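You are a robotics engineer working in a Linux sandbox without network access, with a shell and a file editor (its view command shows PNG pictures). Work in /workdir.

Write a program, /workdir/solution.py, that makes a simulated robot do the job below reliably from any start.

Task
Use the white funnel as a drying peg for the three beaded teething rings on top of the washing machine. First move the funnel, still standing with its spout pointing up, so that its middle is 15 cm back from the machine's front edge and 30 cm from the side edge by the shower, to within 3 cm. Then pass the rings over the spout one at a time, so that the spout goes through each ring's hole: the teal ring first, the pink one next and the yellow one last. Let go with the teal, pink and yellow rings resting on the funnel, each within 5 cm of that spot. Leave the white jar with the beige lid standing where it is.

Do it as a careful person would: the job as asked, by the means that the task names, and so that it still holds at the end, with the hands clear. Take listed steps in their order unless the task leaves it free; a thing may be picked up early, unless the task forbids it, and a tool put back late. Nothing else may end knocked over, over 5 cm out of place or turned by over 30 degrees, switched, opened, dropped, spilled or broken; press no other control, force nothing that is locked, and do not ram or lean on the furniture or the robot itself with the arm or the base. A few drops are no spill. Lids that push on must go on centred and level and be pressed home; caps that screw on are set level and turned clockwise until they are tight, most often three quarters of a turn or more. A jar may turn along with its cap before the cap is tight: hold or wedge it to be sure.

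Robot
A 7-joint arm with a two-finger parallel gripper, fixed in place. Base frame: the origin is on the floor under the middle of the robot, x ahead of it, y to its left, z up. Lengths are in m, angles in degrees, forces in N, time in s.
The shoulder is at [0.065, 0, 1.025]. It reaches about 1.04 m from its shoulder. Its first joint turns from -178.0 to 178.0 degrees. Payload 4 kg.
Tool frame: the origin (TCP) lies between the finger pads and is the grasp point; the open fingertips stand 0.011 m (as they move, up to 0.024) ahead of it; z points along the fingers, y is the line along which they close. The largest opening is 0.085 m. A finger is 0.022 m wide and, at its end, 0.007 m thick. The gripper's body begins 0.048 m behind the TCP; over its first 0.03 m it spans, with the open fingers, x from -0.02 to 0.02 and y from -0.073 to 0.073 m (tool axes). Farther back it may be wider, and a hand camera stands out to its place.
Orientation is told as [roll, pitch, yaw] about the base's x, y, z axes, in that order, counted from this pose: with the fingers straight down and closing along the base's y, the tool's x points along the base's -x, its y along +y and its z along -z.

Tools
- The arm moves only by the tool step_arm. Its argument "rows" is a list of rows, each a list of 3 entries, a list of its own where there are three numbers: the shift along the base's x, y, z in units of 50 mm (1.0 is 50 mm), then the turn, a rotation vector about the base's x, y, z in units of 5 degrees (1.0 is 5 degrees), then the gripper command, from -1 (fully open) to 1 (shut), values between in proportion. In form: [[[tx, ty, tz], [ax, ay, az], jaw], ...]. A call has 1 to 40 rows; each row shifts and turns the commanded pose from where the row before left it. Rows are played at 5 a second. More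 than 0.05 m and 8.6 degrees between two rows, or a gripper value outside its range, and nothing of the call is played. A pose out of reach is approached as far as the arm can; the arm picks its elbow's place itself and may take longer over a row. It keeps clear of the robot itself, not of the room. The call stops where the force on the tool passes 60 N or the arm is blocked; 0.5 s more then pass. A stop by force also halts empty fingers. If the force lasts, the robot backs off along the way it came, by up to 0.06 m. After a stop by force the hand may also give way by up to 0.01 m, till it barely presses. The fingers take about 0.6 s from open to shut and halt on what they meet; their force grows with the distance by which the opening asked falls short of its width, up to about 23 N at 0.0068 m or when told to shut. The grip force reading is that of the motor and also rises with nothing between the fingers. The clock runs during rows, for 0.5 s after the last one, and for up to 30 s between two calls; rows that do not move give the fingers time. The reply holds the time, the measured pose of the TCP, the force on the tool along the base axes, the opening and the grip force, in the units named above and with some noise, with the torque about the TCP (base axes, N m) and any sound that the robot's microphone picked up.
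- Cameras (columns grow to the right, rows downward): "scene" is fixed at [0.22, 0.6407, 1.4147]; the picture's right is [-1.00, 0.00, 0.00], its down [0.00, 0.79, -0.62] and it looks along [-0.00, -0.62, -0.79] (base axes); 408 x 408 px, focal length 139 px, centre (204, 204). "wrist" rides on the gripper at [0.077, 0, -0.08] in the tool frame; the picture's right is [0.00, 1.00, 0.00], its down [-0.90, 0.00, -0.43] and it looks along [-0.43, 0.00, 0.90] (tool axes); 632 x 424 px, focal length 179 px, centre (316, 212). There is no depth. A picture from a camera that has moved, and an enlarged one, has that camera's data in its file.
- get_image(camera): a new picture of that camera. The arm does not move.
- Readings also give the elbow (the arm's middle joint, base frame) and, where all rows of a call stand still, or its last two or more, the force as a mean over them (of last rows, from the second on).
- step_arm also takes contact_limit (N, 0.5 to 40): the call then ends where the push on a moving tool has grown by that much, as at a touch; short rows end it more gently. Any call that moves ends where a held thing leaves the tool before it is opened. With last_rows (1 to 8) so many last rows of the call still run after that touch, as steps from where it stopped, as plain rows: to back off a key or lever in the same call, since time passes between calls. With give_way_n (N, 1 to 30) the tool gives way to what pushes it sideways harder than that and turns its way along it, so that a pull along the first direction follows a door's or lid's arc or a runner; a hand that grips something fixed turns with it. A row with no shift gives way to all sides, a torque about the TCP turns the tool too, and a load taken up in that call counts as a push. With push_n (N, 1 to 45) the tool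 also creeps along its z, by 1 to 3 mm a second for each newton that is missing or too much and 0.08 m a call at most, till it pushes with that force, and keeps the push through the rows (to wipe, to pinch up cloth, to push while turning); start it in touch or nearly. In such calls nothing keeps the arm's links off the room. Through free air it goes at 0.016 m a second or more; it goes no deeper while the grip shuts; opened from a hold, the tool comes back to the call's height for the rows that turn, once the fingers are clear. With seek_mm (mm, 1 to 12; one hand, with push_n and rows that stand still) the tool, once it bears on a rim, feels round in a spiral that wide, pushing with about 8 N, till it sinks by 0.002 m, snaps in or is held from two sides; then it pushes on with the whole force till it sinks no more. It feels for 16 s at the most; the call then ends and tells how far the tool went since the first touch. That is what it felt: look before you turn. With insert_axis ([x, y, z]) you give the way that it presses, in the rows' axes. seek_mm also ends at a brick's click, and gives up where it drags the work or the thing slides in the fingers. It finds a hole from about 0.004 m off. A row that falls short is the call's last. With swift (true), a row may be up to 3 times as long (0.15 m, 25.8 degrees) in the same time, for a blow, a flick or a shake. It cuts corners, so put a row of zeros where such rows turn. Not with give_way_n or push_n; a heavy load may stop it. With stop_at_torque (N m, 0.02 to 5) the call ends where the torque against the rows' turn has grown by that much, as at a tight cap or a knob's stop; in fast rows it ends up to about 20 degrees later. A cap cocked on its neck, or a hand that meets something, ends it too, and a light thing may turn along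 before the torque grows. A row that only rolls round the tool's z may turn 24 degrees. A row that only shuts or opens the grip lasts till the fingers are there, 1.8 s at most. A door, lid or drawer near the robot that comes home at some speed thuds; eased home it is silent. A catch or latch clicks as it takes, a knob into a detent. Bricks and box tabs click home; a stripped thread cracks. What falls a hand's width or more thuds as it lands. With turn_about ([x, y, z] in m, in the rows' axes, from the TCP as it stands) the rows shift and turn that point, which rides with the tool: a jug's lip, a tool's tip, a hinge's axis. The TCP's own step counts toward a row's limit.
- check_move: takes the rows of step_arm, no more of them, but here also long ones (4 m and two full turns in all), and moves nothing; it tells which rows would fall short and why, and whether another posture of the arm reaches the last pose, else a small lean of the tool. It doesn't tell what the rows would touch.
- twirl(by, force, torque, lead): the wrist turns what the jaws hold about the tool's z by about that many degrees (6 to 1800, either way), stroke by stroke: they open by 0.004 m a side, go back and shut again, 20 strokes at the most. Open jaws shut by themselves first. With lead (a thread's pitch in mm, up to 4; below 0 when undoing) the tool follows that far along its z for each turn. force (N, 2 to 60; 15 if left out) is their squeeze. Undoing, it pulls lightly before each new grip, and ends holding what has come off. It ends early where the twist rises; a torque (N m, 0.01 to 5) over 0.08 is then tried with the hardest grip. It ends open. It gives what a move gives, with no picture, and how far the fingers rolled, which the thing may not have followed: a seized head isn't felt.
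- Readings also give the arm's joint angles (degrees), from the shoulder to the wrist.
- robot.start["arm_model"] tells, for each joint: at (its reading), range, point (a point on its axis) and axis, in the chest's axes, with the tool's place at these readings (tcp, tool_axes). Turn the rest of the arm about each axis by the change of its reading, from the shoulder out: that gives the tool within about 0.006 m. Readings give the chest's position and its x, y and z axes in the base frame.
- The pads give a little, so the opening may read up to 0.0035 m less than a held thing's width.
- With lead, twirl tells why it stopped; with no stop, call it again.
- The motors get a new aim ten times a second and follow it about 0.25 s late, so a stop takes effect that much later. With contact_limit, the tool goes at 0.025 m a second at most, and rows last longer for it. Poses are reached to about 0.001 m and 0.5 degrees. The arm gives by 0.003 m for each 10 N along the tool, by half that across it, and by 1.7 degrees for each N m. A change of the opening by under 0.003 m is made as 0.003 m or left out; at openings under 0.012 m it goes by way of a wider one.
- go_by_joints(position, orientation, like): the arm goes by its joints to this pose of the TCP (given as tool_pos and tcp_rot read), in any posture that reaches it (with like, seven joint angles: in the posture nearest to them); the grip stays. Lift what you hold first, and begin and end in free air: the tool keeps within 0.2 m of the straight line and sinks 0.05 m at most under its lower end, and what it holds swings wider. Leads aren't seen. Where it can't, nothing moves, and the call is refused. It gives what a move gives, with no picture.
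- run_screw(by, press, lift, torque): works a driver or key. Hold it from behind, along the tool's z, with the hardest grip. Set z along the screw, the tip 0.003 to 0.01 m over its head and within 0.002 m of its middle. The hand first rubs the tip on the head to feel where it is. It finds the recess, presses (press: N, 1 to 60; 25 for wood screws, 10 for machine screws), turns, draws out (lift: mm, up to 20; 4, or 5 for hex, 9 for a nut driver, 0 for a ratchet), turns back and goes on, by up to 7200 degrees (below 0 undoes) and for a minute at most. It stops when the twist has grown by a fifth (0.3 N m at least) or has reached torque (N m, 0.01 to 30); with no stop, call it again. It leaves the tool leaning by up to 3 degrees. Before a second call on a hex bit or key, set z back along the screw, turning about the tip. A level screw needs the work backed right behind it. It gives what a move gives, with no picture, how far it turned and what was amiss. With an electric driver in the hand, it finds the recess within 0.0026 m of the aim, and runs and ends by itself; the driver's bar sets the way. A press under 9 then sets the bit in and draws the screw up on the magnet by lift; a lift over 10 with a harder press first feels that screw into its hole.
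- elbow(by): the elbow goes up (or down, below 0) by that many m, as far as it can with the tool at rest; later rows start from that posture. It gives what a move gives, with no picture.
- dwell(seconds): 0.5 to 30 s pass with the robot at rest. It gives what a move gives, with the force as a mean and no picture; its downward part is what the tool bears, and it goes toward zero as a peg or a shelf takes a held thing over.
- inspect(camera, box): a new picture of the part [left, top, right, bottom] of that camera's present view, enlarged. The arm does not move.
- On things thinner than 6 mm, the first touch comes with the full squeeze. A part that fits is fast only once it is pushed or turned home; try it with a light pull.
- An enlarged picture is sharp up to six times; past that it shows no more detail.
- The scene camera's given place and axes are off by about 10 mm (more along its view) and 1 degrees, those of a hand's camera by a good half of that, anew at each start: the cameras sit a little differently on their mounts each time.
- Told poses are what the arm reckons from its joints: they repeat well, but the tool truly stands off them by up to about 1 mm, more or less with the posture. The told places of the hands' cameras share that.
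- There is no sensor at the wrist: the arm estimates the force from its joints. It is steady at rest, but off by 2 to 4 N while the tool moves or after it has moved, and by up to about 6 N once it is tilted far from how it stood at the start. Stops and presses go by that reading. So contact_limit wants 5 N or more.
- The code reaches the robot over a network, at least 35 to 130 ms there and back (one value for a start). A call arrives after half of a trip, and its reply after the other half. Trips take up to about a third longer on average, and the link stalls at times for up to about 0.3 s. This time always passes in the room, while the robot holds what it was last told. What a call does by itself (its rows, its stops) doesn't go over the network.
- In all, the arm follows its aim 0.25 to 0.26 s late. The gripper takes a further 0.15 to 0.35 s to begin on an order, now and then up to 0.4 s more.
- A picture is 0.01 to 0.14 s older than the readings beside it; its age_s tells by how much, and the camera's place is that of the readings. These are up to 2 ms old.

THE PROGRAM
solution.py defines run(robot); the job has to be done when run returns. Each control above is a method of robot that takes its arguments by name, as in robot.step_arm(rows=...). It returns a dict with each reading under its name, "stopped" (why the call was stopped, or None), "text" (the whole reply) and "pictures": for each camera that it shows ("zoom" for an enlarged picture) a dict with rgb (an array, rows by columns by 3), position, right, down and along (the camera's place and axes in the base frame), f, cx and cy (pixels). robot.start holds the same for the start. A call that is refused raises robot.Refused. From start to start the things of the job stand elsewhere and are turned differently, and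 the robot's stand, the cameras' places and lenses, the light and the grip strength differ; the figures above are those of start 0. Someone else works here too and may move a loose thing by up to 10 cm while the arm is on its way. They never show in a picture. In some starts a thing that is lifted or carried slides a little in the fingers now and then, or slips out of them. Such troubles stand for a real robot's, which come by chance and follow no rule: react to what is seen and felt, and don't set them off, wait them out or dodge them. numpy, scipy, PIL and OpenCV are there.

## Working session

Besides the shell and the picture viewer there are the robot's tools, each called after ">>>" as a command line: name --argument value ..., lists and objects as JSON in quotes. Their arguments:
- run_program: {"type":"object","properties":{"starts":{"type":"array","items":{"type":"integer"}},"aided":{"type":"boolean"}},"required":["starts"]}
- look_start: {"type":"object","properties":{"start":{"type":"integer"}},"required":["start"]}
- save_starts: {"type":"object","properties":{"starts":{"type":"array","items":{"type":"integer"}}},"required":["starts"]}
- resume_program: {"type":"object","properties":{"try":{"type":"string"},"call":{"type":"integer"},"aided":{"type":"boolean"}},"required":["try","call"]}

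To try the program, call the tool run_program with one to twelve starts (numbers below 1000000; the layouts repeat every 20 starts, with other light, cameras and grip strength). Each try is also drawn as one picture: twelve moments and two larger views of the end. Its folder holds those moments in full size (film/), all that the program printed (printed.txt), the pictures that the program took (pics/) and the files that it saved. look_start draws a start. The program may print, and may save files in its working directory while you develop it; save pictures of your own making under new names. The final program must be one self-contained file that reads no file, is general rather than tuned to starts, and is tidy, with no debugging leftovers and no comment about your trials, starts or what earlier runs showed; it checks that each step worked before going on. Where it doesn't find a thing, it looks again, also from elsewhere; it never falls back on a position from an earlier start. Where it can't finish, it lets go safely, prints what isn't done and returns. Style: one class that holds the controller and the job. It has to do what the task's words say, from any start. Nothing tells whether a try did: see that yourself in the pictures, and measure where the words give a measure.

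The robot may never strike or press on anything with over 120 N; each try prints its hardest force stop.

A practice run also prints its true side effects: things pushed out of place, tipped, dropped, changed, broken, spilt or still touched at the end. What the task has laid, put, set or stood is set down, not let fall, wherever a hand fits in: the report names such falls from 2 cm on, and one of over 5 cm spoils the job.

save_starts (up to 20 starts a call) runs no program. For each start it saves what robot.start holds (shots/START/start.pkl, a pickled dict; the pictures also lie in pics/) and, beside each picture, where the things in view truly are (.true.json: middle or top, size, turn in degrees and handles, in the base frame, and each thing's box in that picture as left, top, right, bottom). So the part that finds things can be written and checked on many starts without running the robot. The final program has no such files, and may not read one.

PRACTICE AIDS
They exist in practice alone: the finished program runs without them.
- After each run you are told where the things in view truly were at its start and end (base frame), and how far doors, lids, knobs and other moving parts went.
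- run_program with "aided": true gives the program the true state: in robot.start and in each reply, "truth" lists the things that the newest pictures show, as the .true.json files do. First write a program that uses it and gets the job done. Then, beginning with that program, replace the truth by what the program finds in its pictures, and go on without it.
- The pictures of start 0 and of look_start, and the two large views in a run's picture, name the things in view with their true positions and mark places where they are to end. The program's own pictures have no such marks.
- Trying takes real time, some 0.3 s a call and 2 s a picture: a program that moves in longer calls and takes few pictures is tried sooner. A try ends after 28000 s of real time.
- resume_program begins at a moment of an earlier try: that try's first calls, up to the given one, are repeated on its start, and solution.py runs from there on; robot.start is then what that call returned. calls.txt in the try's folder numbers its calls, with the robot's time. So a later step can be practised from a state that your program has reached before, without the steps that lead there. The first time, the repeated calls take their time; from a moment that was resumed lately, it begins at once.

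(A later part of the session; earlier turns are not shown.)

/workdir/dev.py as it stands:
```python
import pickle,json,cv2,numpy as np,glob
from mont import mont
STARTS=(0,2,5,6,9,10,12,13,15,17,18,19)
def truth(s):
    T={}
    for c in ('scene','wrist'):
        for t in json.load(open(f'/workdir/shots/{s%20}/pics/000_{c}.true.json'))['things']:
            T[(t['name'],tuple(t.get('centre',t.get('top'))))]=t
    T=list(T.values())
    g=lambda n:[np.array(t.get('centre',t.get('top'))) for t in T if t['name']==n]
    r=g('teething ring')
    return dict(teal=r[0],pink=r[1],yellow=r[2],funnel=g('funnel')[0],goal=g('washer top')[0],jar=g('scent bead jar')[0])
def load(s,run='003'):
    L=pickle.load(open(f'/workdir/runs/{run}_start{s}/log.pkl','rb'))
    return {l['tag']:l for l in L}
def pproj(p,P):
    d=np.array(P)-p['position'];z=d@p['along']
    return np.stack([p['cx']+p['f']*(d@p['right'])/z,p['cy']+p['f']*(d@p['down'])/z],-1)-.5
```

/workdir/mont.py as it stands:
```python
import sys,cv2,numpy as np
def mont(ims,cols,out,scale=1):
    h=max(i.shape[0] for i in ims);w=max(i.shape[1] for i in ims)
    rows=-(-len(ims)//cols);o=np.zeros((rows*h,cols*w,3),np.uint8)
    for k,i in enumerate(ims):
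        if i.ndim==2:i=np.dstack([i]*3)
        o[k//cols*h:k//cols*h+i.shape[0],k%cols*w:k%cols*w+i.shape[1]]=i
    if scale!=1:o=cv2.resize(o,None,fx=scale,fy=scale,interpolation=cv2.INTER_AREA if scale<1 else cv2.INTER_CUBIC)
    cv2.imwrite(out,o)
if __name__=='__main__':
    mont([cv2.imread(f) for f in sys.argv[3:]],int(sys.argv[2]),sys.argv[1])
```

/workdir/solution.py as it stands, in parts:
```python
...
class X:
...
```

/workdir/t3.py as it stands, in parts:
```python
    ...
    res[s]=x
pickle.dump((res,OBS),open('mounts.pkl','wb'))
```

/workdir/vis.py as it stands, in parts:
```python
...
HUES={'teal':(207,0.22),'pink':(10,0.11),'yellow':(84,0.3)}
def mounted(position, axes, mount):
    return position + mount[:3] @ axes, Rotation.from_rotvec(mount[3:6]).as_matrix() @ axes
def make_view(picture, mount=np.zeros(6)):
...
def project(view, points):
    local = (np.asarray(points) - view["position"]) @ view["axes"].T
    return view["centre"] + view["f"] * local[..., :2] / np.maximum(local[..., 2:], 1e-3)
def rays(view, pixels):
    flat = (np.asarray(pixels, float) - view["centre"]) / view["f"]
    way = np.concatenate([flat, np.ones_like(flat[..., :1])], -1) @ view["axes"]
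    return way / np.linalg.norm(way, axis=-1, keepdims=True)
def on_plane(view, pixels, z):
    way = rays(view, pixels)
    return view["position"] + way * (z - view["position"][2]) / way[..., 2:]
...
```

```bash
cd /workdir; export OMP_NUM_THREADS=1 OPENBLAS_NUM_THREADS=1; cat > t5.py <<'EOF'
from dev import *
from vis import *
from scipy.ndimage import map_coordinates
res,OBS=pickle.load(open('mounts.pkl','rb'))
CAM=np.array([.0764,-.0004,-.0784]);t=np.arctan2(.4302,.9027)
AX=np.array([[0,1,0],[-np.cos(t),0,-np.sin(t)],[-np.sin(t),0,np.cos(t)]])
print(np.degrees(t))
def sdf(v):
    g=cv2.resize(v['grey'],None,fx=2,fy=2,interpolation=cv2.INTER_CUBIC)
    m=(g<0.42).astype(np.uint8)
    d=cv2.distanceTransform(1-m,cv2.DIST_L2,5)-cv2.distanceTransform(m,cv2.DIST_L2,5)
    return cv2.GaussianBlur((d-np.sign(d)*.5)/2,(0,0),1.5)
V={s:make_view(load(s)['cal_z']['pic']) for s in STARTS};D={s:sdf(V[s]) for s in STARTS}
def tv(s,m):
    p,a=mounted(CAM,AX,m);return dict(V[s],position=p,axes=a)
def back(q,axis,val):
    v=tv(17,res[17][:6]);w=rays(v,np.array(q,float)-.5);return v['position']+w*(val-v['position'][axis])/w[axis]
S0=np.array([[back((186,78),1,-.0425),back((190.5,108),1,-.0425)],[back((188,130),1,-.0425),back((147,223),1,-.0425)],[back((133,229),0,-.011),back((141,229),0,-.011)],
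 [back((230,289),2,-.05),back((270,289.5),2,-.05)],[back((279,291),2,-.05),back((316,304),2,-.05)],[back((225.5,293),2,-.05),back((223.5,303),2,-.05)],[back((76,166),0,.007),back((104,130),0,.007)],
 [back((176,70),0,.011),back((181,70),0,.011)]])
print((S0*1e3).round(1).reshape(-1,6))
N=8
def pts(S):
    P=(S[:,:1]+(S[:,1:]-S[:,:1])*np.linspace(0,1,N)[:,None]).reshape(-1,3);return np.vstack([P,P*[1,-1,1]])
def edge(s,m,S):
    q=project(tv(s,m),pts(S))*2+.5
    return map_coordinates(D[s],[q[:,1],q[:,0]],order=1,mode='nearest')-m[6]
def scene(s,m,X):
    G,obs,X0=OBS[s];out=[]
    for k,t,q,z in obs:
        p,a=mounted(G[t]['position'],G[t]['axes'],m[:6])
        out.append(1e3*(on_plane(dict(G[t],position=p,axes=a),q,z)[:2]-X[2*k:2*k+2]))
    return np.concatenate(out+[500*(X-X0)])
n=S0.size
def f(x):
    S=x[:n].reshape(S0.shape);out=[(S-S0).ravel()*100]
    for i,s in enumerate(STARTS):
        y=x[n+15*i:n+15*i+15];out+=[edge(s,y[:7],S)*2,scene(s,y[:6],y[7:])*2]
    return np.concatenate(out)
x0=np.r_[S0.ravel(),np.concatenate([np.r_[res[s][:6],0,res[s][6:]] for s in STARTS])]
from scipy.sparse import lil_matrix
J=lil_matrix((len(f(x0)),len(x0)));J[:n,:n]=np.eye(n);r=n
for i,s in enumerate(STARTS):
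    a=len(pts(S0));b=len(OBS[s][1])*2+8
    J[r:r+a,:n]=1;J[r:r+a+b,n+15*i:n+15*i+15]=1;r+=a+b
from scipy.optimize._numdiff import approx_derivative,group_columns
J=J.tocsr();gr=group_columns(J)
xs=np.r_[np.full(n,1e-3),np.tile(np.r_[[1e-3]*3,[3e-3]*3,1,[1e-3]*8],len(STARTS))]
jac=lambda x:approx_derivative(f,x,method='2-point',abs_step=xs*.01,sparsity=(J,gr)).toarray()
r=least_squares(f,x0,jac,loss='soft_l1',x_scale=xs,max_nfev=30);r=least_squares(f,r.x,jac,loss='cauchy',x_scale=xs,max_nfev=30);x=r.x
S=x[:n].reshape(S0.shape);print((S*1e3).round(2).reshape(-1,6))
for i,s in enumerate(STARTS):
    y=x[n+15*i:n+15*i+15]
    r=least_squares(lambda m:edge(s,m,S),y[:7],loss='cauchy',f_scale=.5,x_scale=xs[n:n+7]);m=r.x
    print(s,'joint-scene',((y[:3]-res[s][:3])*1e3).round(1),np.degrees(y[3:6]-res[s][3:6]).round(2),'alone-joint',((m[:3]-y[:3])*1e3).round(1),np.degrees(m[3:6]-y[3:6]).round(2),'dil',m[6].round(2),'res',np.percentile(abs(r.fun),[50,90]).round(2),np.median(abs(scene(s,y[:6],y[7:]))).round(2))
pickle.dump((S,{s:x[n+15*i:n+15*i+15] for i,s in enumerate(STARTS)}),open('grip.pkl','wb'))
EOF
time python3 t5.py
```

```text
25.481081633533698
[[  6.2 -42.5   9.3  -5.1 -42.5   8.4]
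 [-10.  -42.5   3.7  -9.8 -42.5 -26.2]
 [-11.  -45.8 -27.  -11.  -43.9 -27. ]
 [ 11.4 -14.7 -50.   11.4  -8.4 -50. ]
 [ 11.   -7.  -50.    7.3  -1.2 -50. ]
 [ 10.3 -15.5 -50.    7.3 -16.2 -50. ]
 [  7.  -56.4 -24.    7.  -55.9 -13.1]
 [ 11.  -44.    7.   11.  -42.5   7. ]]
[[  5.17 -43.46  11.69  -7.35 -43.54  11.8 ]
 [-11.69 -43.5    1.45 -11.52 -43.36 -23.29]
 [-11.25 -45.53 -26.37 -11.25 -45.52 -26.37]
 [  9.38 -15.33 -48.59   9.53  -8.07 -48.65]
 [  9.54  -6.99 -48.92   9.49  -0.91 -50.54]
 [  9.66 -15.56 -49.94   9.66 -15.56 -49.94]
 [  6.91 -56.43 -23.92   6.73 -56.53 -12.34]
 [  9.11 -43.5    9.86   9.13 -43.48   9.82]]
0 joint-scene [ 0.6 -0.  -0.8] [-0.02  0.08  0.1 ] alone-joint [-0.   0.1 -0. ] [-0.07 -0.    0.02] dil -0.28 res [0.05 0.22] 0.24
2 joint-scene [-0.3 -0.2 -0.7] [ 0.01 -0.06 -0.1 ] alone-joint [-0.  0. -0.] [-0.02 -0.01 -0.  ] dil -0.28 res [0.05 0.13] 0.17
5 joint-scene [ 0.4 -0.5 -1.2] [ 0.11 -0.01 -0.01] alone-joint [-0.  -0.1  0. ] [ 0.07 -0.02 -0.  ] dil 0.15 res [0.1  0.22] 0.34
6 joint-scene [ 0.6 -0.5  0.3] [ 0.06  0.07 -0.07] alone-joint [-0.   0.1 -0. ] [-0.09 -0.02 -0.02] dil -0.05 res [0.09 0.28] 0.17
9 joint-scene [-0.4  0.3 -0.2] [-0.02 -0.09 -0.08] alone-joint [-0.1 -0.1  0. ] [ 0.03 -0.04  0.01] dil -0.16 res [0.05 0.23] 0.16
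10 joint-scene [-0.6  0.1  1.1] [-0.04 -0.11 -0.2 ] alone-joint [-0.  0. -0.] [-0.01 -0.01 -0.02] dil -0.14 res [0.1  0.25] 0.22
12 joint-scene [ 0.3  0.6 -0.2] [-0.07  0.05 -0.04] alone-joint [ 0.  -0.1  0. ] [ 0.03  0.01 -0.01] dil 0.25 res [0.09 0.22] 0.2
13 joint-scene [-0.4 -0.6 -0.5] [ 0.09 -0.08 -0.13] alone-joint [-0.  -0.1  0. ] [ 0.05 -0.02 -0.01] dil -0.24 res [0.05 0.13] 0.18
15 joint-scene [-0.1  0.6  0. ] [-0.07 -0.01  0.08] alone-joint [-0.   0.1 -0. ] [-0.04 -0.    0.01] dil 0.14 res [0.08 0.2 ] 0.19
17 joint-scene [-0.1 -0.2  0.5] [ 0.03 -0.01 -0.01] alone-joint [ 0. -0.  0.] [ 0.02  0.   -0.  ] dil -0.42 res [0.06 0.17] 0.14
18 joint-scene [ 0.6  0.3 -0.1] [-0.06  0.08 -0.01] alone-joint [-0.  0. -0.] [-0.04 -0.01  0.  ] dil -0.32 res [0.1  0.24] 0.17
19 joint-scene [0.7 0.  0.7] [-0.02  0.05 -0.02] alone-joint [-0. -0.  0.] [ 0.02 -0.03  0.01] dil -0.06 res [0.1 0.2] 0.31
real	0m27.244s
user	0m26.921s
sys	0m0.230s
```

```bash
cd /workdir; export OMP_NUM_THREADS=1 OPENBLAS_NUM_THREADS=1; python3 - <<'EOF'
s=open('t5.py').read()
s=s.replace("print((S0*1e3).round(1).reshape(-1,6))","""S0=np.array([[6.5,-43.3,11.3,-6.5,-43.3,11.3],[-11.3,-43.3,4,-11.3,-43.3,-25],[-11.3,-46.2,-26.5,-11.3,-44.3,-26.5],[9.5,-14.8,-48.6,9.5,-8.5,-48.6],[9.5,-6.8,-48.9,9.5,-1.4,-50.3],[8.8,-15.6,-49.4,8.2,-15.9,-51.6],[6.8,-56.4,-23.5,6.8,-56.4,-13]]).reshape(-1,2,3)/1e3
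DIR=S0[:,1]-S0[:,0];DIR/=np.linalg.norm(DIR,axis=1,keepdims=True)""")
s=s.replace("out=[(S-S0).ravel()*100]","E=S-S0;out=[(E*500+DIR[:,None]*(E*DIR[:,None]).sum(2,keepdims=True)*50000).ravel()]").replace("J[:n,:n]=np.eye(n)","J[:n,:n]=1")
s=s.replace("    print(s,'joint-scene'","    if i<4:print(s,'joint-scene'")
open('t5.py','w').write(s)
EOF
time python3 t5.py
```

```text
25.481081633533698
[[  6.5  -43.11  10.81  -6.5  -43.25  11.1 ]
 [-11.54 -43.42   4.   -10.63 -42.9  -25.  ]
 [-10.92 -46.2  -26.64 -10.45 -44.3  -26.92]
 [  9.88 -14.8  -48.92   9.9   -8.5  -48.92]
 [  9.96  -6.89 -49.23   9.91  -1.49 -50.66]
 [ 10.15 -15.39 -49.8   10.05 -15.42 -50.59]
 [  7.19 -56.06 -23.5    7.19 -56.02 -13.  ]]
0 joint-scene [ 0.6  0.1 -0.8] [-0.03  0.08  0.09] alone-joint [-0.   0.1 -0. ] [-0.07 -0.01  0.02] dil -0.44 res [0.08 0.34] 0.24
2 joint-scene [-0.3 -0.  -0.7] [-0.   -0.05 -0.11] alone-joint [-0.  0. -0.] [-0.01 -0.01 -0.  ] dil -0.46 res [0.07 0.17] 0.18
5 joint-scene [ 0.4 -0.3 -1.1] [ 0.09 -0.01  0.01] alone-joint [-0.  -0.2  0.1] [ 0.15 -0.02 -0.01] dil -0.03 res [0.09 0.26] 0.31
6 joint-scene [ 0.6 -0.4  0.4] [ 0.04  0.07 -0.09] alone-joint [-0.   0.2 -0.1] [-0.15 -0.02 -0.03] dil -0.14 res [0.09 0.29] 0.15
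real	0m26.449s
user	0m26.182s
sys	0m0.195s
```

```bash
cd /workdir; export OMP_NUM_THREADS=1 OPENBLAS_NUM_THREADS=1; cat > part1.py <<'EOF'
"""Stand the funnel on its spot on the washing machine and pass three rings over its spout.

Everything is located with the wrist camera, whose mount is first calibrated on the outline of
the open gripper. The hand works tilted, so that the camera looks straight down and the spout
passes beside the palm while a ring is lowered all the way to its seat.
Lengths are in metres and angles in degrees unless a name says otherwise.
"""

import cv2
import numpy as np
from scipy.ndimage import map_coordinates
from scipy.optimize import least_squares
from scipy.spatial.transform import Rotation

# The job.
ORDER = ("teal", "pink", "yellow")
SPOT_FROM_FRONT = 0.15
SPOT_FROM_SIDE = 0.30

# The washing machine; the cabinet and the shower screen are measured from its front and side edge.
TOP_Z = 0.85
TOP_WIDTH = 0.60
CABINET_FROM_FRONT = 0.345
SCREEN_FROM_SIDE = 0.06

# The things on it.
FUNNEL_RADIUS = 0.0575
CONE_HEIGHT = 0.07
SPOUT_RADIUS = 0.008
SPOUT_Z = TOP_Z + 0.125
JAR_RADIUS = 0.046
LID_RADIUS = 0.033
LID_Z = TOP_Z + 0.147
BEADS = 11
BEAD_CIRCLE = 0.0278
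BEAD_RADIUS = 0.0092
RING_RADIUS = BEAD_CIRCLE + BEAD_RADIUS
RING_HEIGHT = 0.017
RING_Z = TOP_Z + RING_HEIGHT / 2

# Direction and least strength of each colour in the white-balanced chroma plane.
HUES = {"teal": (207, 0.20), "pink": (10, 0.10), "yellow": (84, 0.30), "beige": (78, 0.06)}

# The nominal wrist camera (its place, and its right, down and along axes) in the tool frame.
CAMERA_PLACE = np.array([0.0764, -0.0004, -0.0784])
CAMERA_AXES = np.array([[0, 1, 0], [-0.9027, 0, -0.4302], [-0.4302, 0, 0.9027]])

# Straight edges in the outline of one half of the open gripper: end points in the tool frame, mm.
GRIPPER_EDGES = np.array([
    [[6.5, -43.1, 10.8], [-6.5, -43.25, 11.1]],
    [[-11.55, -43.4, 4.0], [-10.65, -42.9, -25.0]],
    [[-10.9, -46.2, -26.65], [-10.45, -44.3, -26.9]],
    [[9.9, -14.8, -48.9], [9.9, -8.5, -48.9]],
    [[9.95, -6.9, -49.25], [9.9, -1.5, -50.65]],
    [[10.15, -15.4, -49.8], [10.05, -15.4, -50.6]],
    [[7.2, -56.05, -23.5], [7.2, -56.05, -13.0]],
])

UP = np.array([0.0, 0.0, 1.0])


# ---------------------------------------------------------------- geometry

def level(heading):
    """The horizontal unit vector of a heading."""
    return np.array([np.cos(np.radians(heading)), np.sin(np.radians(heading)), 0.0])


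def bearing(vector):
    """The heading of a vector."""
    return np.degrees(np.arctan2(vector[1], vector[0]))


def wrapped(angle):
    return (angle + 180.0) % 360.0 - 180.0


def at_height(point, z):
    return np.array([point[0], point[1], z])


def apart(a, b):
    """Horizontal distance."""
    return np.linalg.norm(np.asarray(a)[..., :2] - np.asarray(b)[..., :2], axis=-1)


def plane_grid(centre, heading, half_width, half_depth, step):
    """Points of a level grid whose columns run to the right of the heading and rows along it."""
    across = np.arange(-round(half_width / step), round(half_width / step) + 1) * step
    along = np.arange(-round(half_depth / step), round(half_depth / step) + 1) * step
    return centre + across[None, :, None] * level(heading - 90) + along[:, None, None] * level(heading)


# ---------------------------------------------------------------- pictures

def on_mount(position, axes, mount):
    """A camera's place and axes, corrected by a shift and a rotation vector in its own frame."""
    return position + mount[:3] @ axes, Rotation.from_rotvec(mount[3:6]).as_matrix() @ axes


def make_view(picture, mount):
    """A picture's camera geometry with its brightness and white-balanced chroma."""
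    told = np.array([picture["right"], picture["down"], picture["along"]], float)
    position, axes = on_mount(np.array(picture["position"], float), told, mount)
    rgb = cv2.GaussianBlur(np.asarray(picture["rgb"], np.float32), (0, 0), 0.7)
    grey = rgb.mean(2) + 1e-3
    bright = grey >= np.percentile(grey, 60)
    white = np.median(rgb[bright] / grey[bright][:, None], 0)
    full = float(np.percentile(grey, 90))
    log = np.log(rgb / white / full + 0.04)
    chroma = np.dstack([log[..., 0] - log[..., 1], (log[..., 0] + log[..., 1]) / 2 - log[..., 2]])
    return {"position": position, "axes": axes, "f": picture["f"], "grey": grey / full, "chroma": chroma,
            "centre": np.array([picture["cx"], picture["cy"]]) - 0.5}


def project(view, points):
    local = (np.asarray(points) - view["position"]) @ view["axes"].T
    return view["centre"] + view["f"] * local[..., :2] / np.maximum(local[..., 2:], 1e-3)


def rays(view, pixels):
    flat = (np.asarray(pixels, float) - view["centre"]) / view["f"]
    way = np.concatenate([flat, np.ones_like(flat[..., :1])], -1) @ view["axes"]
    return way / np.linalg.norm(way, axis=-1, keepdims=True)


def sample(view, image, grid, outside=0.0):
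    """The image as it appears on a grid of points in the room."""
    pixels = np.clip(project(view, grid), -1e4, 1e4).astype(np.float32)
    return cv2.remap(image.astype(np.float32), pixels, None, cv2.INTER_LINEAR,
                     borderMode=cv2.BORDER_CONSTANT, borderValue=outside)


def blurred(image, sigma):
    return cv2.GaussianBlur(image, (0, 0), sigma)


def band_mean(image, inner, outer):
    """At each pixel, the mean over the band between two radii (in pixels)."""
    span = np.arange(-int(outer) - 1, int(outer) + 2)
    radius = np.hypot(span[:, None], span[None, :])
    kernel = ((radius >= inner) & (radius <= outer)).astype(np.float32)
    return cv2.filter2D(image, -1, kernel / kernel.sum(), borderType=cv2.BORDER_CONSTANT)


def peak(score, grid):
    """The grid point with the highest score, and that score."""
    index = np.unravel_index(np.argmax(score), score.shape)
    return grid[index].copy(), float(score[index])


def colour_mask(view, colour):
    hue, least = HUES[colour]
    along, across = view["chroma"] @ level(hue)[:2], view["chroma"] @ level(hue + 90)[:2]
    mask = (along > least) & (np.abs(across) < 0.03 + 0.4 * along)
    if colour == "beige":
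        return mask & (along < HUES["yellow"][1]) & (view["grey"] > 0.6)
    return mask & (view["grey"] > 0.1)


# ---------------------------------------------------------------- finding things

def fit_mount(view):
    """The camera's mounting error, from the open gripper's outline against a bright ground.

    Returns the mount and the share of the modelled outline that it explains.
    """
    dark = (cv2.resize(view["grey"], None, fx=2, fy=2, interpolation=cv2.INTER_CUBIC) < 0.42).astype(np.uint8)
    field = cv2.distanceTransform(1 - dark, cv2.DIST_L2, 5) - cv2.distanceTransform(dark, cv2.DIST_L2, 5)
    field = blurred((field - np.sign(field) / 2) / 2, 1.5)
    half = np.linspace(GRIPPER_EDGES[:, 0], GRIPPER_EDGES[:, 1], 8).reshape(-1, 3) / 1000
    outline = np.vstack([half, half * [1, -1, 1]])

    def off_outline(points, position=CAMERA_PLACE, axes=CAMERA_AXES):
        pixels = project(dict(view, position=position, axes=axes), points) * 2 + 0.5
        return map_coordinates(field, [pixels[..., 1], pixels[..., 0]], order=1, cval=50.0)

    def misfit(x):
        return off_outline(outline, *on_mount(CAMERA_PLACE, CAMERA_AXES, x)) - x[6]

    span = np.linspace(-0.018, 0.018, 25)
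    shifts = np.stack(np.meshgrid(span, span, span), -1).reshape(-1, 3)
    rough = np.minimum(np.abs(off_outline(outline[::3] - (shifts @ CAMERA_AXES)[:, None])), 10).mean(1)
    fits = []
    for shift in shifts[np.argsort(rough)[:4]]:
        x = np.r_[shift, np.zeros(4)]
        for tolerance in (4.0, 1.5, 0.5):
            fit = least_squares(lambda x: np.r_[misfit(x), 10 * x[3:6], x[6]], x, loss="cauchy",
                                f_scale=tolerance, x_scale=[1e-3] * 3 + [3e-3] * 3 + [1], max_nfev=40)
            x = fit.x
        fits.append(fit)
    best = min(fits, key=lambda fit: fit.cost).x
    return best[:6], float(np.mean(np.abs(misfit(best)) < 0.7))


def find_top(view, near, headings, reach, step):
    """The machine's top as a bright rectangle, with the middle of its front edge within reach of near.

    Returns that middle, the heading from the front to the back, and how clear the edges are (to 1).
    """
    wide, deep, gap = round(TOP_WIDTH / 2 / step), round(0.14 / step), max(1, round(0.004 / step))
    best = (near, headings[0], -1.0)
    for heading in headings:
        grid = plane_grid(near, heading, reach + 0.32, reach + 0.30, step)
        grey = sample(view, view["grey"], grid, np.nan)

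        def rise(axis):
            before, after = np.roll(grey, gap, axis), np.roll(grey, -gap, axis)
            return np.nan_to_num(np.tanh((after - before) / 0.25) * (np.maximum(before, after) > 0.7))

        front = cv2.blur(rise(0), (2 * wide + 1, 1))
        sides = np.roll(cv2.blur(rise(1), (1, 2 * deep + 1)), -deep, 0)
        score = (front + np.roll(sides, wide, 1) - np.roll(sides, -wide, 1)) / 3
        middle, clear = peak(np.where(apart(grid, near) <= reach, score, -1), grid)
        if clear > best[2]:
            best = (middle, heading, clear)
    return best


def spot_ring(view, colour, grid, step):
    """Where on the grid a ring of this colour lies, and how complete it looks (to 1)."""
    mask = sample(view, colour_mask(view, colour), grid)
    score = (band_mean(mask, (BEAD_CIRCLE - 0.006) / step, (BEAD_CIRCLE + 0.006) / step)
             - 0.5 * band_mean(mask, 0, 0.012 / step)
             - band_mean(mask, (RING_RADIUS + 0.006) / step, (RING_RADIUS + 0.016) / step))
    return peak(score, grid)


def spot_lid(view, grid, step):
    """Where on the grid the jar's beige lid is, and how complete it looks (to 1)."""
    mask = sample(view, colour_mask(view, "beige"), grid)
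    score = (band_mean(mask, 0, LID_RADIUS / step)
             - 0.5 * band_mean(mask, LID_RADIUS / step + 1, (LID_RADIUS + 0.012) / step))
    return peak(score, grid)


def hole_map(view, grid, step):
    """How much each grid point looks like the spout's dark hole with its bright lip all round."""
    grey = sample(view, view["grey"], grid)
    lip = cv2.dilate(grey, np.ones((3, 3), np.uint8))
    shifts = [np.round(level(angle)[:2] * 0.0055 / step).astype(int) for angle in range(0, 360, 30)]
    around = np.min([np.roll(lip, tuple(shift), (0, 1)) for shift in shifts], 0)
    return (around - band_mean(grey, 0, 0.0035 / step)) / (around + 0.15)


def rim_map(view, grid, step):
    """How much of the thin shadow round the funnel's rim shows about each grid point (to 1)."""
    grey = np.log(sample(view, view["grey"], grid) + 0.05)
    shadow = np.tanh((blurred(grey, 0.005 / step) - blurred(grey, 0.001 / step)) / 0.015)
    return (band_mean(shadow, FUNNEL_RADIUS / step, (FUNNEL_RADIUS + 0.004) / step)
            - band_mean(shadow, (FUNNEL_RADIUS - 0.007) / step, (FUNNEL_RADIUS - 0.002) / step)) / 2


def spot_funnel(view, grid, step):
    """Where on the grid (at the spout's height) an upright funnel stands, and how clearly."""
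    slack = np.ones((5, 5), np.uint8)
    rim = cv2.dilate(rim_map(view, grid - (SPOUT_Z - TOP_Z) * UP, step), slack)
    return peak(np.clip(hole_map(view, grid, step), -0.1, 1) + rim, grid)


def bead_centres(centre, lean, phase):
    """The beads of a ring that leans by a rotation vector (rad) and is turned by phase (rad)."""
    angles = phase + np.arange(BEADS) * 2 * np.pi / BEADS
    flat = BEAD_CIRCLE * np.column_stack([np.cos(angles), np.sin(angles), np.zeros(BEADS)])
    return centre + Rotation.from_rotvec([lean[0], lean[1], 0]).apply(flat)


def fit_ring(view, colour, near):
    """Fits a circle of beads to the outline of a ring of this colour, starting from near.

    Returns its centre, normal, the heading of one bead and the share of the outline that fits;
    None if no such ring shows.
    """
    mask = cv2.medianBlur(colour_mask(view, colour).astype(np.uint8), 5)
    edge = (mask > cv2.erode(mask, np.ones((3, 3), np.uint8)))
    edge &= cv2.erode(view["grey"], np.ones((9, 9), np.uint8)) > 0.09
    way = rays(view, np.argwhere(edge)[:, ::-1])
    way = way[np.linalg.norm(np.cross(way, near - view["position"]), axis=1) < RING_RADIUS + 0.02]
    if len(way) < 150:
        return None
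    way = way[::max(1, len(way) // 250)]

    def misfit(x):
        beads = bead_centres(x[:3], x[3:5], x[5]) - view["position"]
        nearest = ((beads ** 2).sum(1) - (way @ beads.T) ** 2).min(1)
        return 1000 * (np.sqrt(np.maximum(nearest, 0)) - x[6])

    def solve(x, tolerance):
        return least_squares(lambda x: np.r_[misfit(x), 2 * x[3:5], 3000 * (x[6] - BEAD_RADIUS)], x, loss="cauchy",
                             f_scale=tolerance, x_scale=[1e-3] * 3 + [0.05] * 3 + [1e-3], max_nfev=25)

    def share(fit):
        return float(np.mean(np.abs(misfit(fit.x)) < 0.8))

    fits = []
    for lean in ((0, 0), (0.5, 0), (-0.5, 0), (0, 0.5), (0, -0.5)):
        for phase in np.arange(3) * 2 * np.pi / BEADS / 3:
            fits.append(solve(solve(np.r_[near, lean, phase, BEAD_RADIUS], 3.0).x, 0.5))
        best = min(fits, key=lambda fit: fit.cost)
        if share(best) > 0.85:
            break
    if share(best) < 0.5:
        return None
    return {"centre": best.x[:3], "normal": Rotation.from_rotvec([*best.x[3:5], 0]).apply(UP),
            "bead": np.degrees(best.x[5]), "share": share(best)}
EOF
cat > t6.py <<'EOF'
from dev import *
from part1 import *
import time
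S,J=pickle.load(open('grip.pkl','rb'));Z=np.zeros(6)
for s in STARTS:
    T=truth(s);L=load(s)
    if s==19:T['funnel']=np.array([.647,.342,.912])
    t=time.time();m,sh=fit_mount(make_view(L['cal_z']['pic'],Z));t1=time.time()-t
    o=f"{s} cal {((m-J[s][:6])[:3]*1e3).round(1)} {np.degrees((m-J[s][:6])[3:]).round(2)} {sh:.2f} {t1:.1f}s"
    front=T['goal']-.15*level(45)
    v=make_view(L['first']['pic'],Z);rc=(T['teal']+T['yellow'])/2
    az=bearing(rc-[.065,0,0])
    t=time.time();a=find_top(v,at_height(rc,TOP_Z),az+np.arange(-60,61,2.),.4,.005);t1=time.time()-t
    uv=lambda p:(1e3*np.array([p@level(-45),p@level(45)])).round().astype(int)
    o+=f" top1 {uv(a[0]-front)} {a[1]:.0f} {a[2]:.2f} {t1:.1f}s"
    v=make_view(L['survey']['pic'],m)
    t=time.time();a=find_top(v,a[0],a[1]+np.arange(-4,4.1,.5),.04,.002);t1=time.time()-t
    o+=f" top2 {uv(a[0]-front)} {a[1]:.1f} {a[2]:.2f}"
    print(o);o='    '
    for tag in ('survey','survey_z'):
        v=make_view(L[tag]['pic'],m);c=T['goal']+.02*level(45)
        for col in ORDER:
            p,sc=spot_ring(v,col,plane_grid(at_height(c,RING_Z),45,.31,.19,.002),.002);o+=f" {col[0]} {1e3*apart(p,T[col]):.0f} {sc:.2f}"
        p,sc=spot_lid(v,plane_grid(at_height(c,LID_Z),45,.33,.2,.002),.002);o+=f" jar {1e3*apart(p,T['jar']):.0f} {sc:.2f}"
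        g=plane_grid(at_height(c,SPOUT_Z),45,.35,.23,.001)
        t=time.time();p,sc=spot_funnel(v,g,.001);t1=time.time()-t
        h=np.clip(hole_map(v,g,.001),-.1,1);r=cv2.dilate(rim_map(v,g-.125*UP,.001),np.ones((5,5)));far=apart(g,T['funnel'])>.03
        o+=f" fun {1e3*apart(p,T['funnel']):.0f} {sc:.2f} (h {h[~far].max():.2f}/{h[far].max():.2f} r {r[~far].max():.2f}/{r[far].max():.2f} 2nd {(h+r)[far].max():.2f}) |"
    print(o)
L=load(3,'002');res,_=pickle.load(open('mounts.pkl','rb'));T=truth(3)
for i,c in enumerate(ORDER):
    v=make_view(L[f'ring{i}_z']['pic'],res[3][:6]);t=time.time();r=fit_ring(v,c,T[c]+[.004,.004,0]);print(r,T[c],time.time()-t)
EOF
python3 t6.py
```

```text
0 cal [-0.   0.2 -0.1] [-0.11 -0.    0.03] 0.96 0.2s top1 [  6 -10] 45 0.84 0.4s top2 [-2 -2] 44.7 0.66
     t 2 1.00 p 3 1.00 y 1 0.98 jar 3 0.98 fun 2 0.86 (h 0.37/0.49 r 0.49/0.29 2nd 0.50) | t 2 1.00 p 2 1.00 y 1 1.00 jar 5 0.84 fun 2 1.30 (h 0.55/0.51 r 0.75/0.28 2nd 0.48) |
2 cal [-0.  0. -0.] [-0.03 -0.01 -0.  ] 1.00 0.2s top1 [ 5 -7] 45 0.74 0.4s top2 [ 5 -1] 44.7 0.59
     t 0 1.00 p 5 0.89 y 2 0.95 jar 5 0.96 fun 2 0.63 (h 0.40/0.52 r 0.31/0.30 2nd 0.54) | t 2 1.00 p 4 0.96 y 2 1.00 jar 15 0.58 fun 1 0.94 (h 0.48/0.54 r 0.50/0.30 2nd 0.51) |
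5 cal [-0.  -0.2  0.1] [ 0.13 -0.02 -0.01] 1.00 0.2s top1 [ 4 -4] 44 0.83 0.4s top2 [-4  0] 44.7 0.78
     t 1 1.00 p 3 0.99 y 1 0.96 jar 4 0.98 fun 1 0.52 (h 0.24/0.48 r 0.31/0.29 2nd 0.48) | t 3 1.00 p 2 0.99 y 3 0.95 jar 2 0.96 fun 1 1.09 (h 0.54/0.50 r 0.55/0.29 2nd 0.48) |
6 cal [-0.   0.3 -0.1] [-0.17 -0.02 -0.03] 0.96 0.2s top1 [ 4 -4] 46 0.55 0.4s top2 [0 0] 44.4 0.66
     t 2 1.00 p 3 0.99 y 3 0.98 jar 1 0.95 fun 260 0.51 (h 0.03/0.49 r 0.29/0.29 2nd 0.51) | t 0 1.00 p 1 1.00 y 2 1.00 jar 1 0.96 fun 404 0.49 (h 0.09/0.56 r 0.33/0.27 2nd 0.49) |
9 cal [-0.1  0.1 -0. ] [-0.05 -0.04  0.01] 0.99 0.2s top1 [ 1 -7] 45 0.55 0.4s top2 [3 1] 45.2 0.63
     t 2 1.00 p 4 0.99 y 4 0.98 jar 2 0.95 fun 2 0.66 (h 0.40/0.50 r 0.30/0.28 2nd 0.50) | t 1 1.00 p 3 1.00 y 2 1.00 jar 11 0.57 fun 2 1.12 (h 0.58/0.59 r 0.54/0.28 2nd 0.57) |
10 cal [ 0.  0. -0.] [-0.03 -0.01 -0.03] 0.96 0.2s top1 [-18 -15] 45 0.59 0.4s top2 [ 0 -2] 44.1 0.64
     t 2 1.00 p 4 1.00 y 3 1.00 jar 3 0.98 fun 2 0.60 (h 0.35/0.47 r 0.27/0.24 2nd 0.49) | t 2 1.00 p 4 1.00 y 3 1.00 jar 5 0.89 fun 2 1.20 (h 0.58/0.50 r 0.62/0.26 2nd 0.48) |
12 cal [ 0.  -0.1  0. ] [ 0.05  0.01 -0.01] 0.99 0.2s top1 [ 1 -4] 46 0.52 0.4s top2 [-1  0] 44.8 0.69
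     t 1 1.00 p 3 0.98 y 2 0.97 jar 1 0.98 fun 1 0.52 (h 0.21/0.49 r 0.30/0.32 2nd 0.51) | t 1 1.00 p 2 1.00 y 1 1.00 jar 1 0.96 fun 1 1.06 (h 0.46/0.51 r 0.60/0.32 2nd 0.49) |
13 cal [-0. -0.  0.] [ 0.02 -0.02 -0.01] 1.00 0.2s top1 [ 2 -6] 45 0.73 0.4s top2 [0 0] 44.8 0.64
     t 2 1.00 p 2 0.99 y 1 0.98 jar 4 0.97 fun 2 0.60 (h 0.42/0.47 r 0.24/0.28 2nd 0.46) | t 2 1.00 p 2 1.00 y 1 1.00 jar 2 0.99 fun 2 0.99 (h 0.54/0.56 r 0.46/0.29 2nd 0.53) |
15 cal [-0.   0.1 -0. ] [-0.06 -0.01  0.02] 1.00 0.2s top1 [-1  4] 46 0.54 0.4s top2 [-1  0] 45.1 0.73
     t 1 1.00 p 3 0.98 y 2 0.97 jar 2 0.98 fun 1 0.49 (h 0.30/0.41 r 0.19/0.36 2nd 0.43) | t 2 1.00 p 3 1.00 y 2 0.99 jar 4 0.86 fun 1 1.04 (h 0.53/0.50 r 0.51/0.28 2nd 0.51) |
17 cal [ 0.  -0.1  0. ] [ 0.05  0.   -0.  ] 1.00 0.1s top1 [ 4 -5] 45 0.70 0.4s top2 [-2 -1] 44.1 0.60
     t 2 0.99 p 0 1.00 y 1 0.99 jar 4 0.98 fun 1 0.79 (h 0.50/0.52 r 0.31/0.26 2nd 0.53) | t 3 0.98 p 0 1.00 y 1 1.00 jar 3 0.98 fun 1 1.18 (h 0.64/0.56 r 0.54/0.34 2nd 0.53) |
18 cal [-0.   0.1 -0. ] [-0.11 -0.01  0.01] 0.98 0.2s top1 [-10   2] 45 0.75 0.4s top2 [0 2] 45.0 0.60
     t 2 0.99 p 1 0.96 y 2 0.98 jar 4 0.95 fun 446 0.66 (h 0.42/0.67 r 0.19/0.23 2nd 0.66) | t 2 1.00 p 3 1.00 y 2 1.00 jar 26 0.54 fun 1 1.11 (h 0.52/0.32 r 0.59/0.30 2nd 0.46) |
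19 cal [-0.1 -0.1  0. ] [ 0.05 -0.03  0.02] 0.99 0.2s top1 [ 4 -8] 44 0.58 0.4s top2 [ 0 -2] 44.8 0.57
     t 1 1.00 p 1 1.00 y 2 0.99 jar 2 0.97 fun 58 0.65 (h 0.00/0.50 r 0.08/0.30 2nd 0.65) | t 1 1.00 p 1 1.00 y 2 1.00 jar 5 0.97 fun 58 1.34 (h 0.01/0.61 r 0.10/0.73 2nd 1.34) |
{'centre': array([0.29202279, 0.4963225 , 0.86067178]), 'normal': array([ 0.01266859, -0.00126254,  0.99991895]), 'bead': np.float64(-12.923010709712086), 'share': 1.0} [0.292 0.496 0.858] 0.03058910369873047
{'centre': array([0.47238783, 0.55954083, 0.85704075]), 'normal': array([0.01936527, 0.02669159, 0.99945612]), 'bead': np.float64(3.2966129586905897), 'share': 0.6981818181818182} [0.472 0.559 0.858] 0.347562313079834
{'centre': array([0.39034549, 0.43338644, 0.86019108]), 'normal': array([ 0.00591818, -0.00257932,  0.99997916]), 'bead': np.float64(7.451189782497886), 'share': 0.9700374531835206} [0.39  0.433 0.858] 0.03975272178649902
```

```bash
cd /workdir; export OMP_NUM_THREADS=1 OPENBLAS_NUM_THREADS=1; cat > t7.py <<'EOF'
from dev import *
from part1 import *
L=load(3,'002');res,_=pickle.load(open('mounts.pkl','rb'));T=truth(3)
ims=[]
for i,c in enumerate(ORDER):
    p=L[f'ring{i}_z']['pic'];v=make_view(p,res[3][:6])
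    al=v['chroma']@level(HUES[c][0])[:2]
    im=p['rgb'][...,::-1].copy();m=cv2.medianBlur(colour_mask(v,c).astype(np.uint8),5);im[m>cv2.erode(m,np.ones((3,3),np.uint8))]=(0,255,0)
    ims.append(im[:,100:540])
ims.append(np.clip(128+make_view(L['ring1_z']['pic'],res[3][:6])['chroma'][...,0]*400,0,255).astype(np.uint8)[:,100:540])
p=load(6)['survey_z']['pic'];ims.append(p['rgb'][:,192:,::-1])
# where the cabinet and the shelf stand
p=L['survey_z2']['pic'];v=make_view(p,res[3][:6])
def tri(a,b):
    A=[];B=[]
    for v,q in (a,b):
        w=rays(v,q);M=np.eye(3)-np.outer(w,w);A.append(M);B.append(M@v['position'])
    P=np.linalg.lstsq(np.vstack(A),np.concatenate(B),rcond=None)[0]-T['goal'];return (1e3*np.array([P@level(-45),P@level(45),P[2]])).round()
f=make_view(L['front']['pic'],res[3][:6]);s=make_view(L['survey']['pic'],res[3][:6])
print('shelf left end',tri((s,(165,82)),(f,(197,140))),'right',tri((s,(474,80)),(f,(440,140))))
for px in ((320,82),(320,76)):
    for z in (.86,.88):
        w=rays(s,px);P=s['position']+w*(z-s['position'][2])/w[2]-T['goal'];print(px,z,P@level(45))
ims.append(cv2.resize(L['survey']['pic']['rgb'][20:126,120:230,::-1],None,fx=4,fy=4,interpolation=cv2.INTER_CUBIC))
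mont(ims,3,'v/a.png')
EOF
python3 t7.py
```

```text
shelf left end [-336.  212.    3.] right [360. 212.  -0.]
(320, 82) 0.86 0.20331030019528612
(320, 82) 0.88 0.188430374607477
(320, 76) 0.86 0.21659471399262545
(320, 76) 0.88 0.20103046278626976
```

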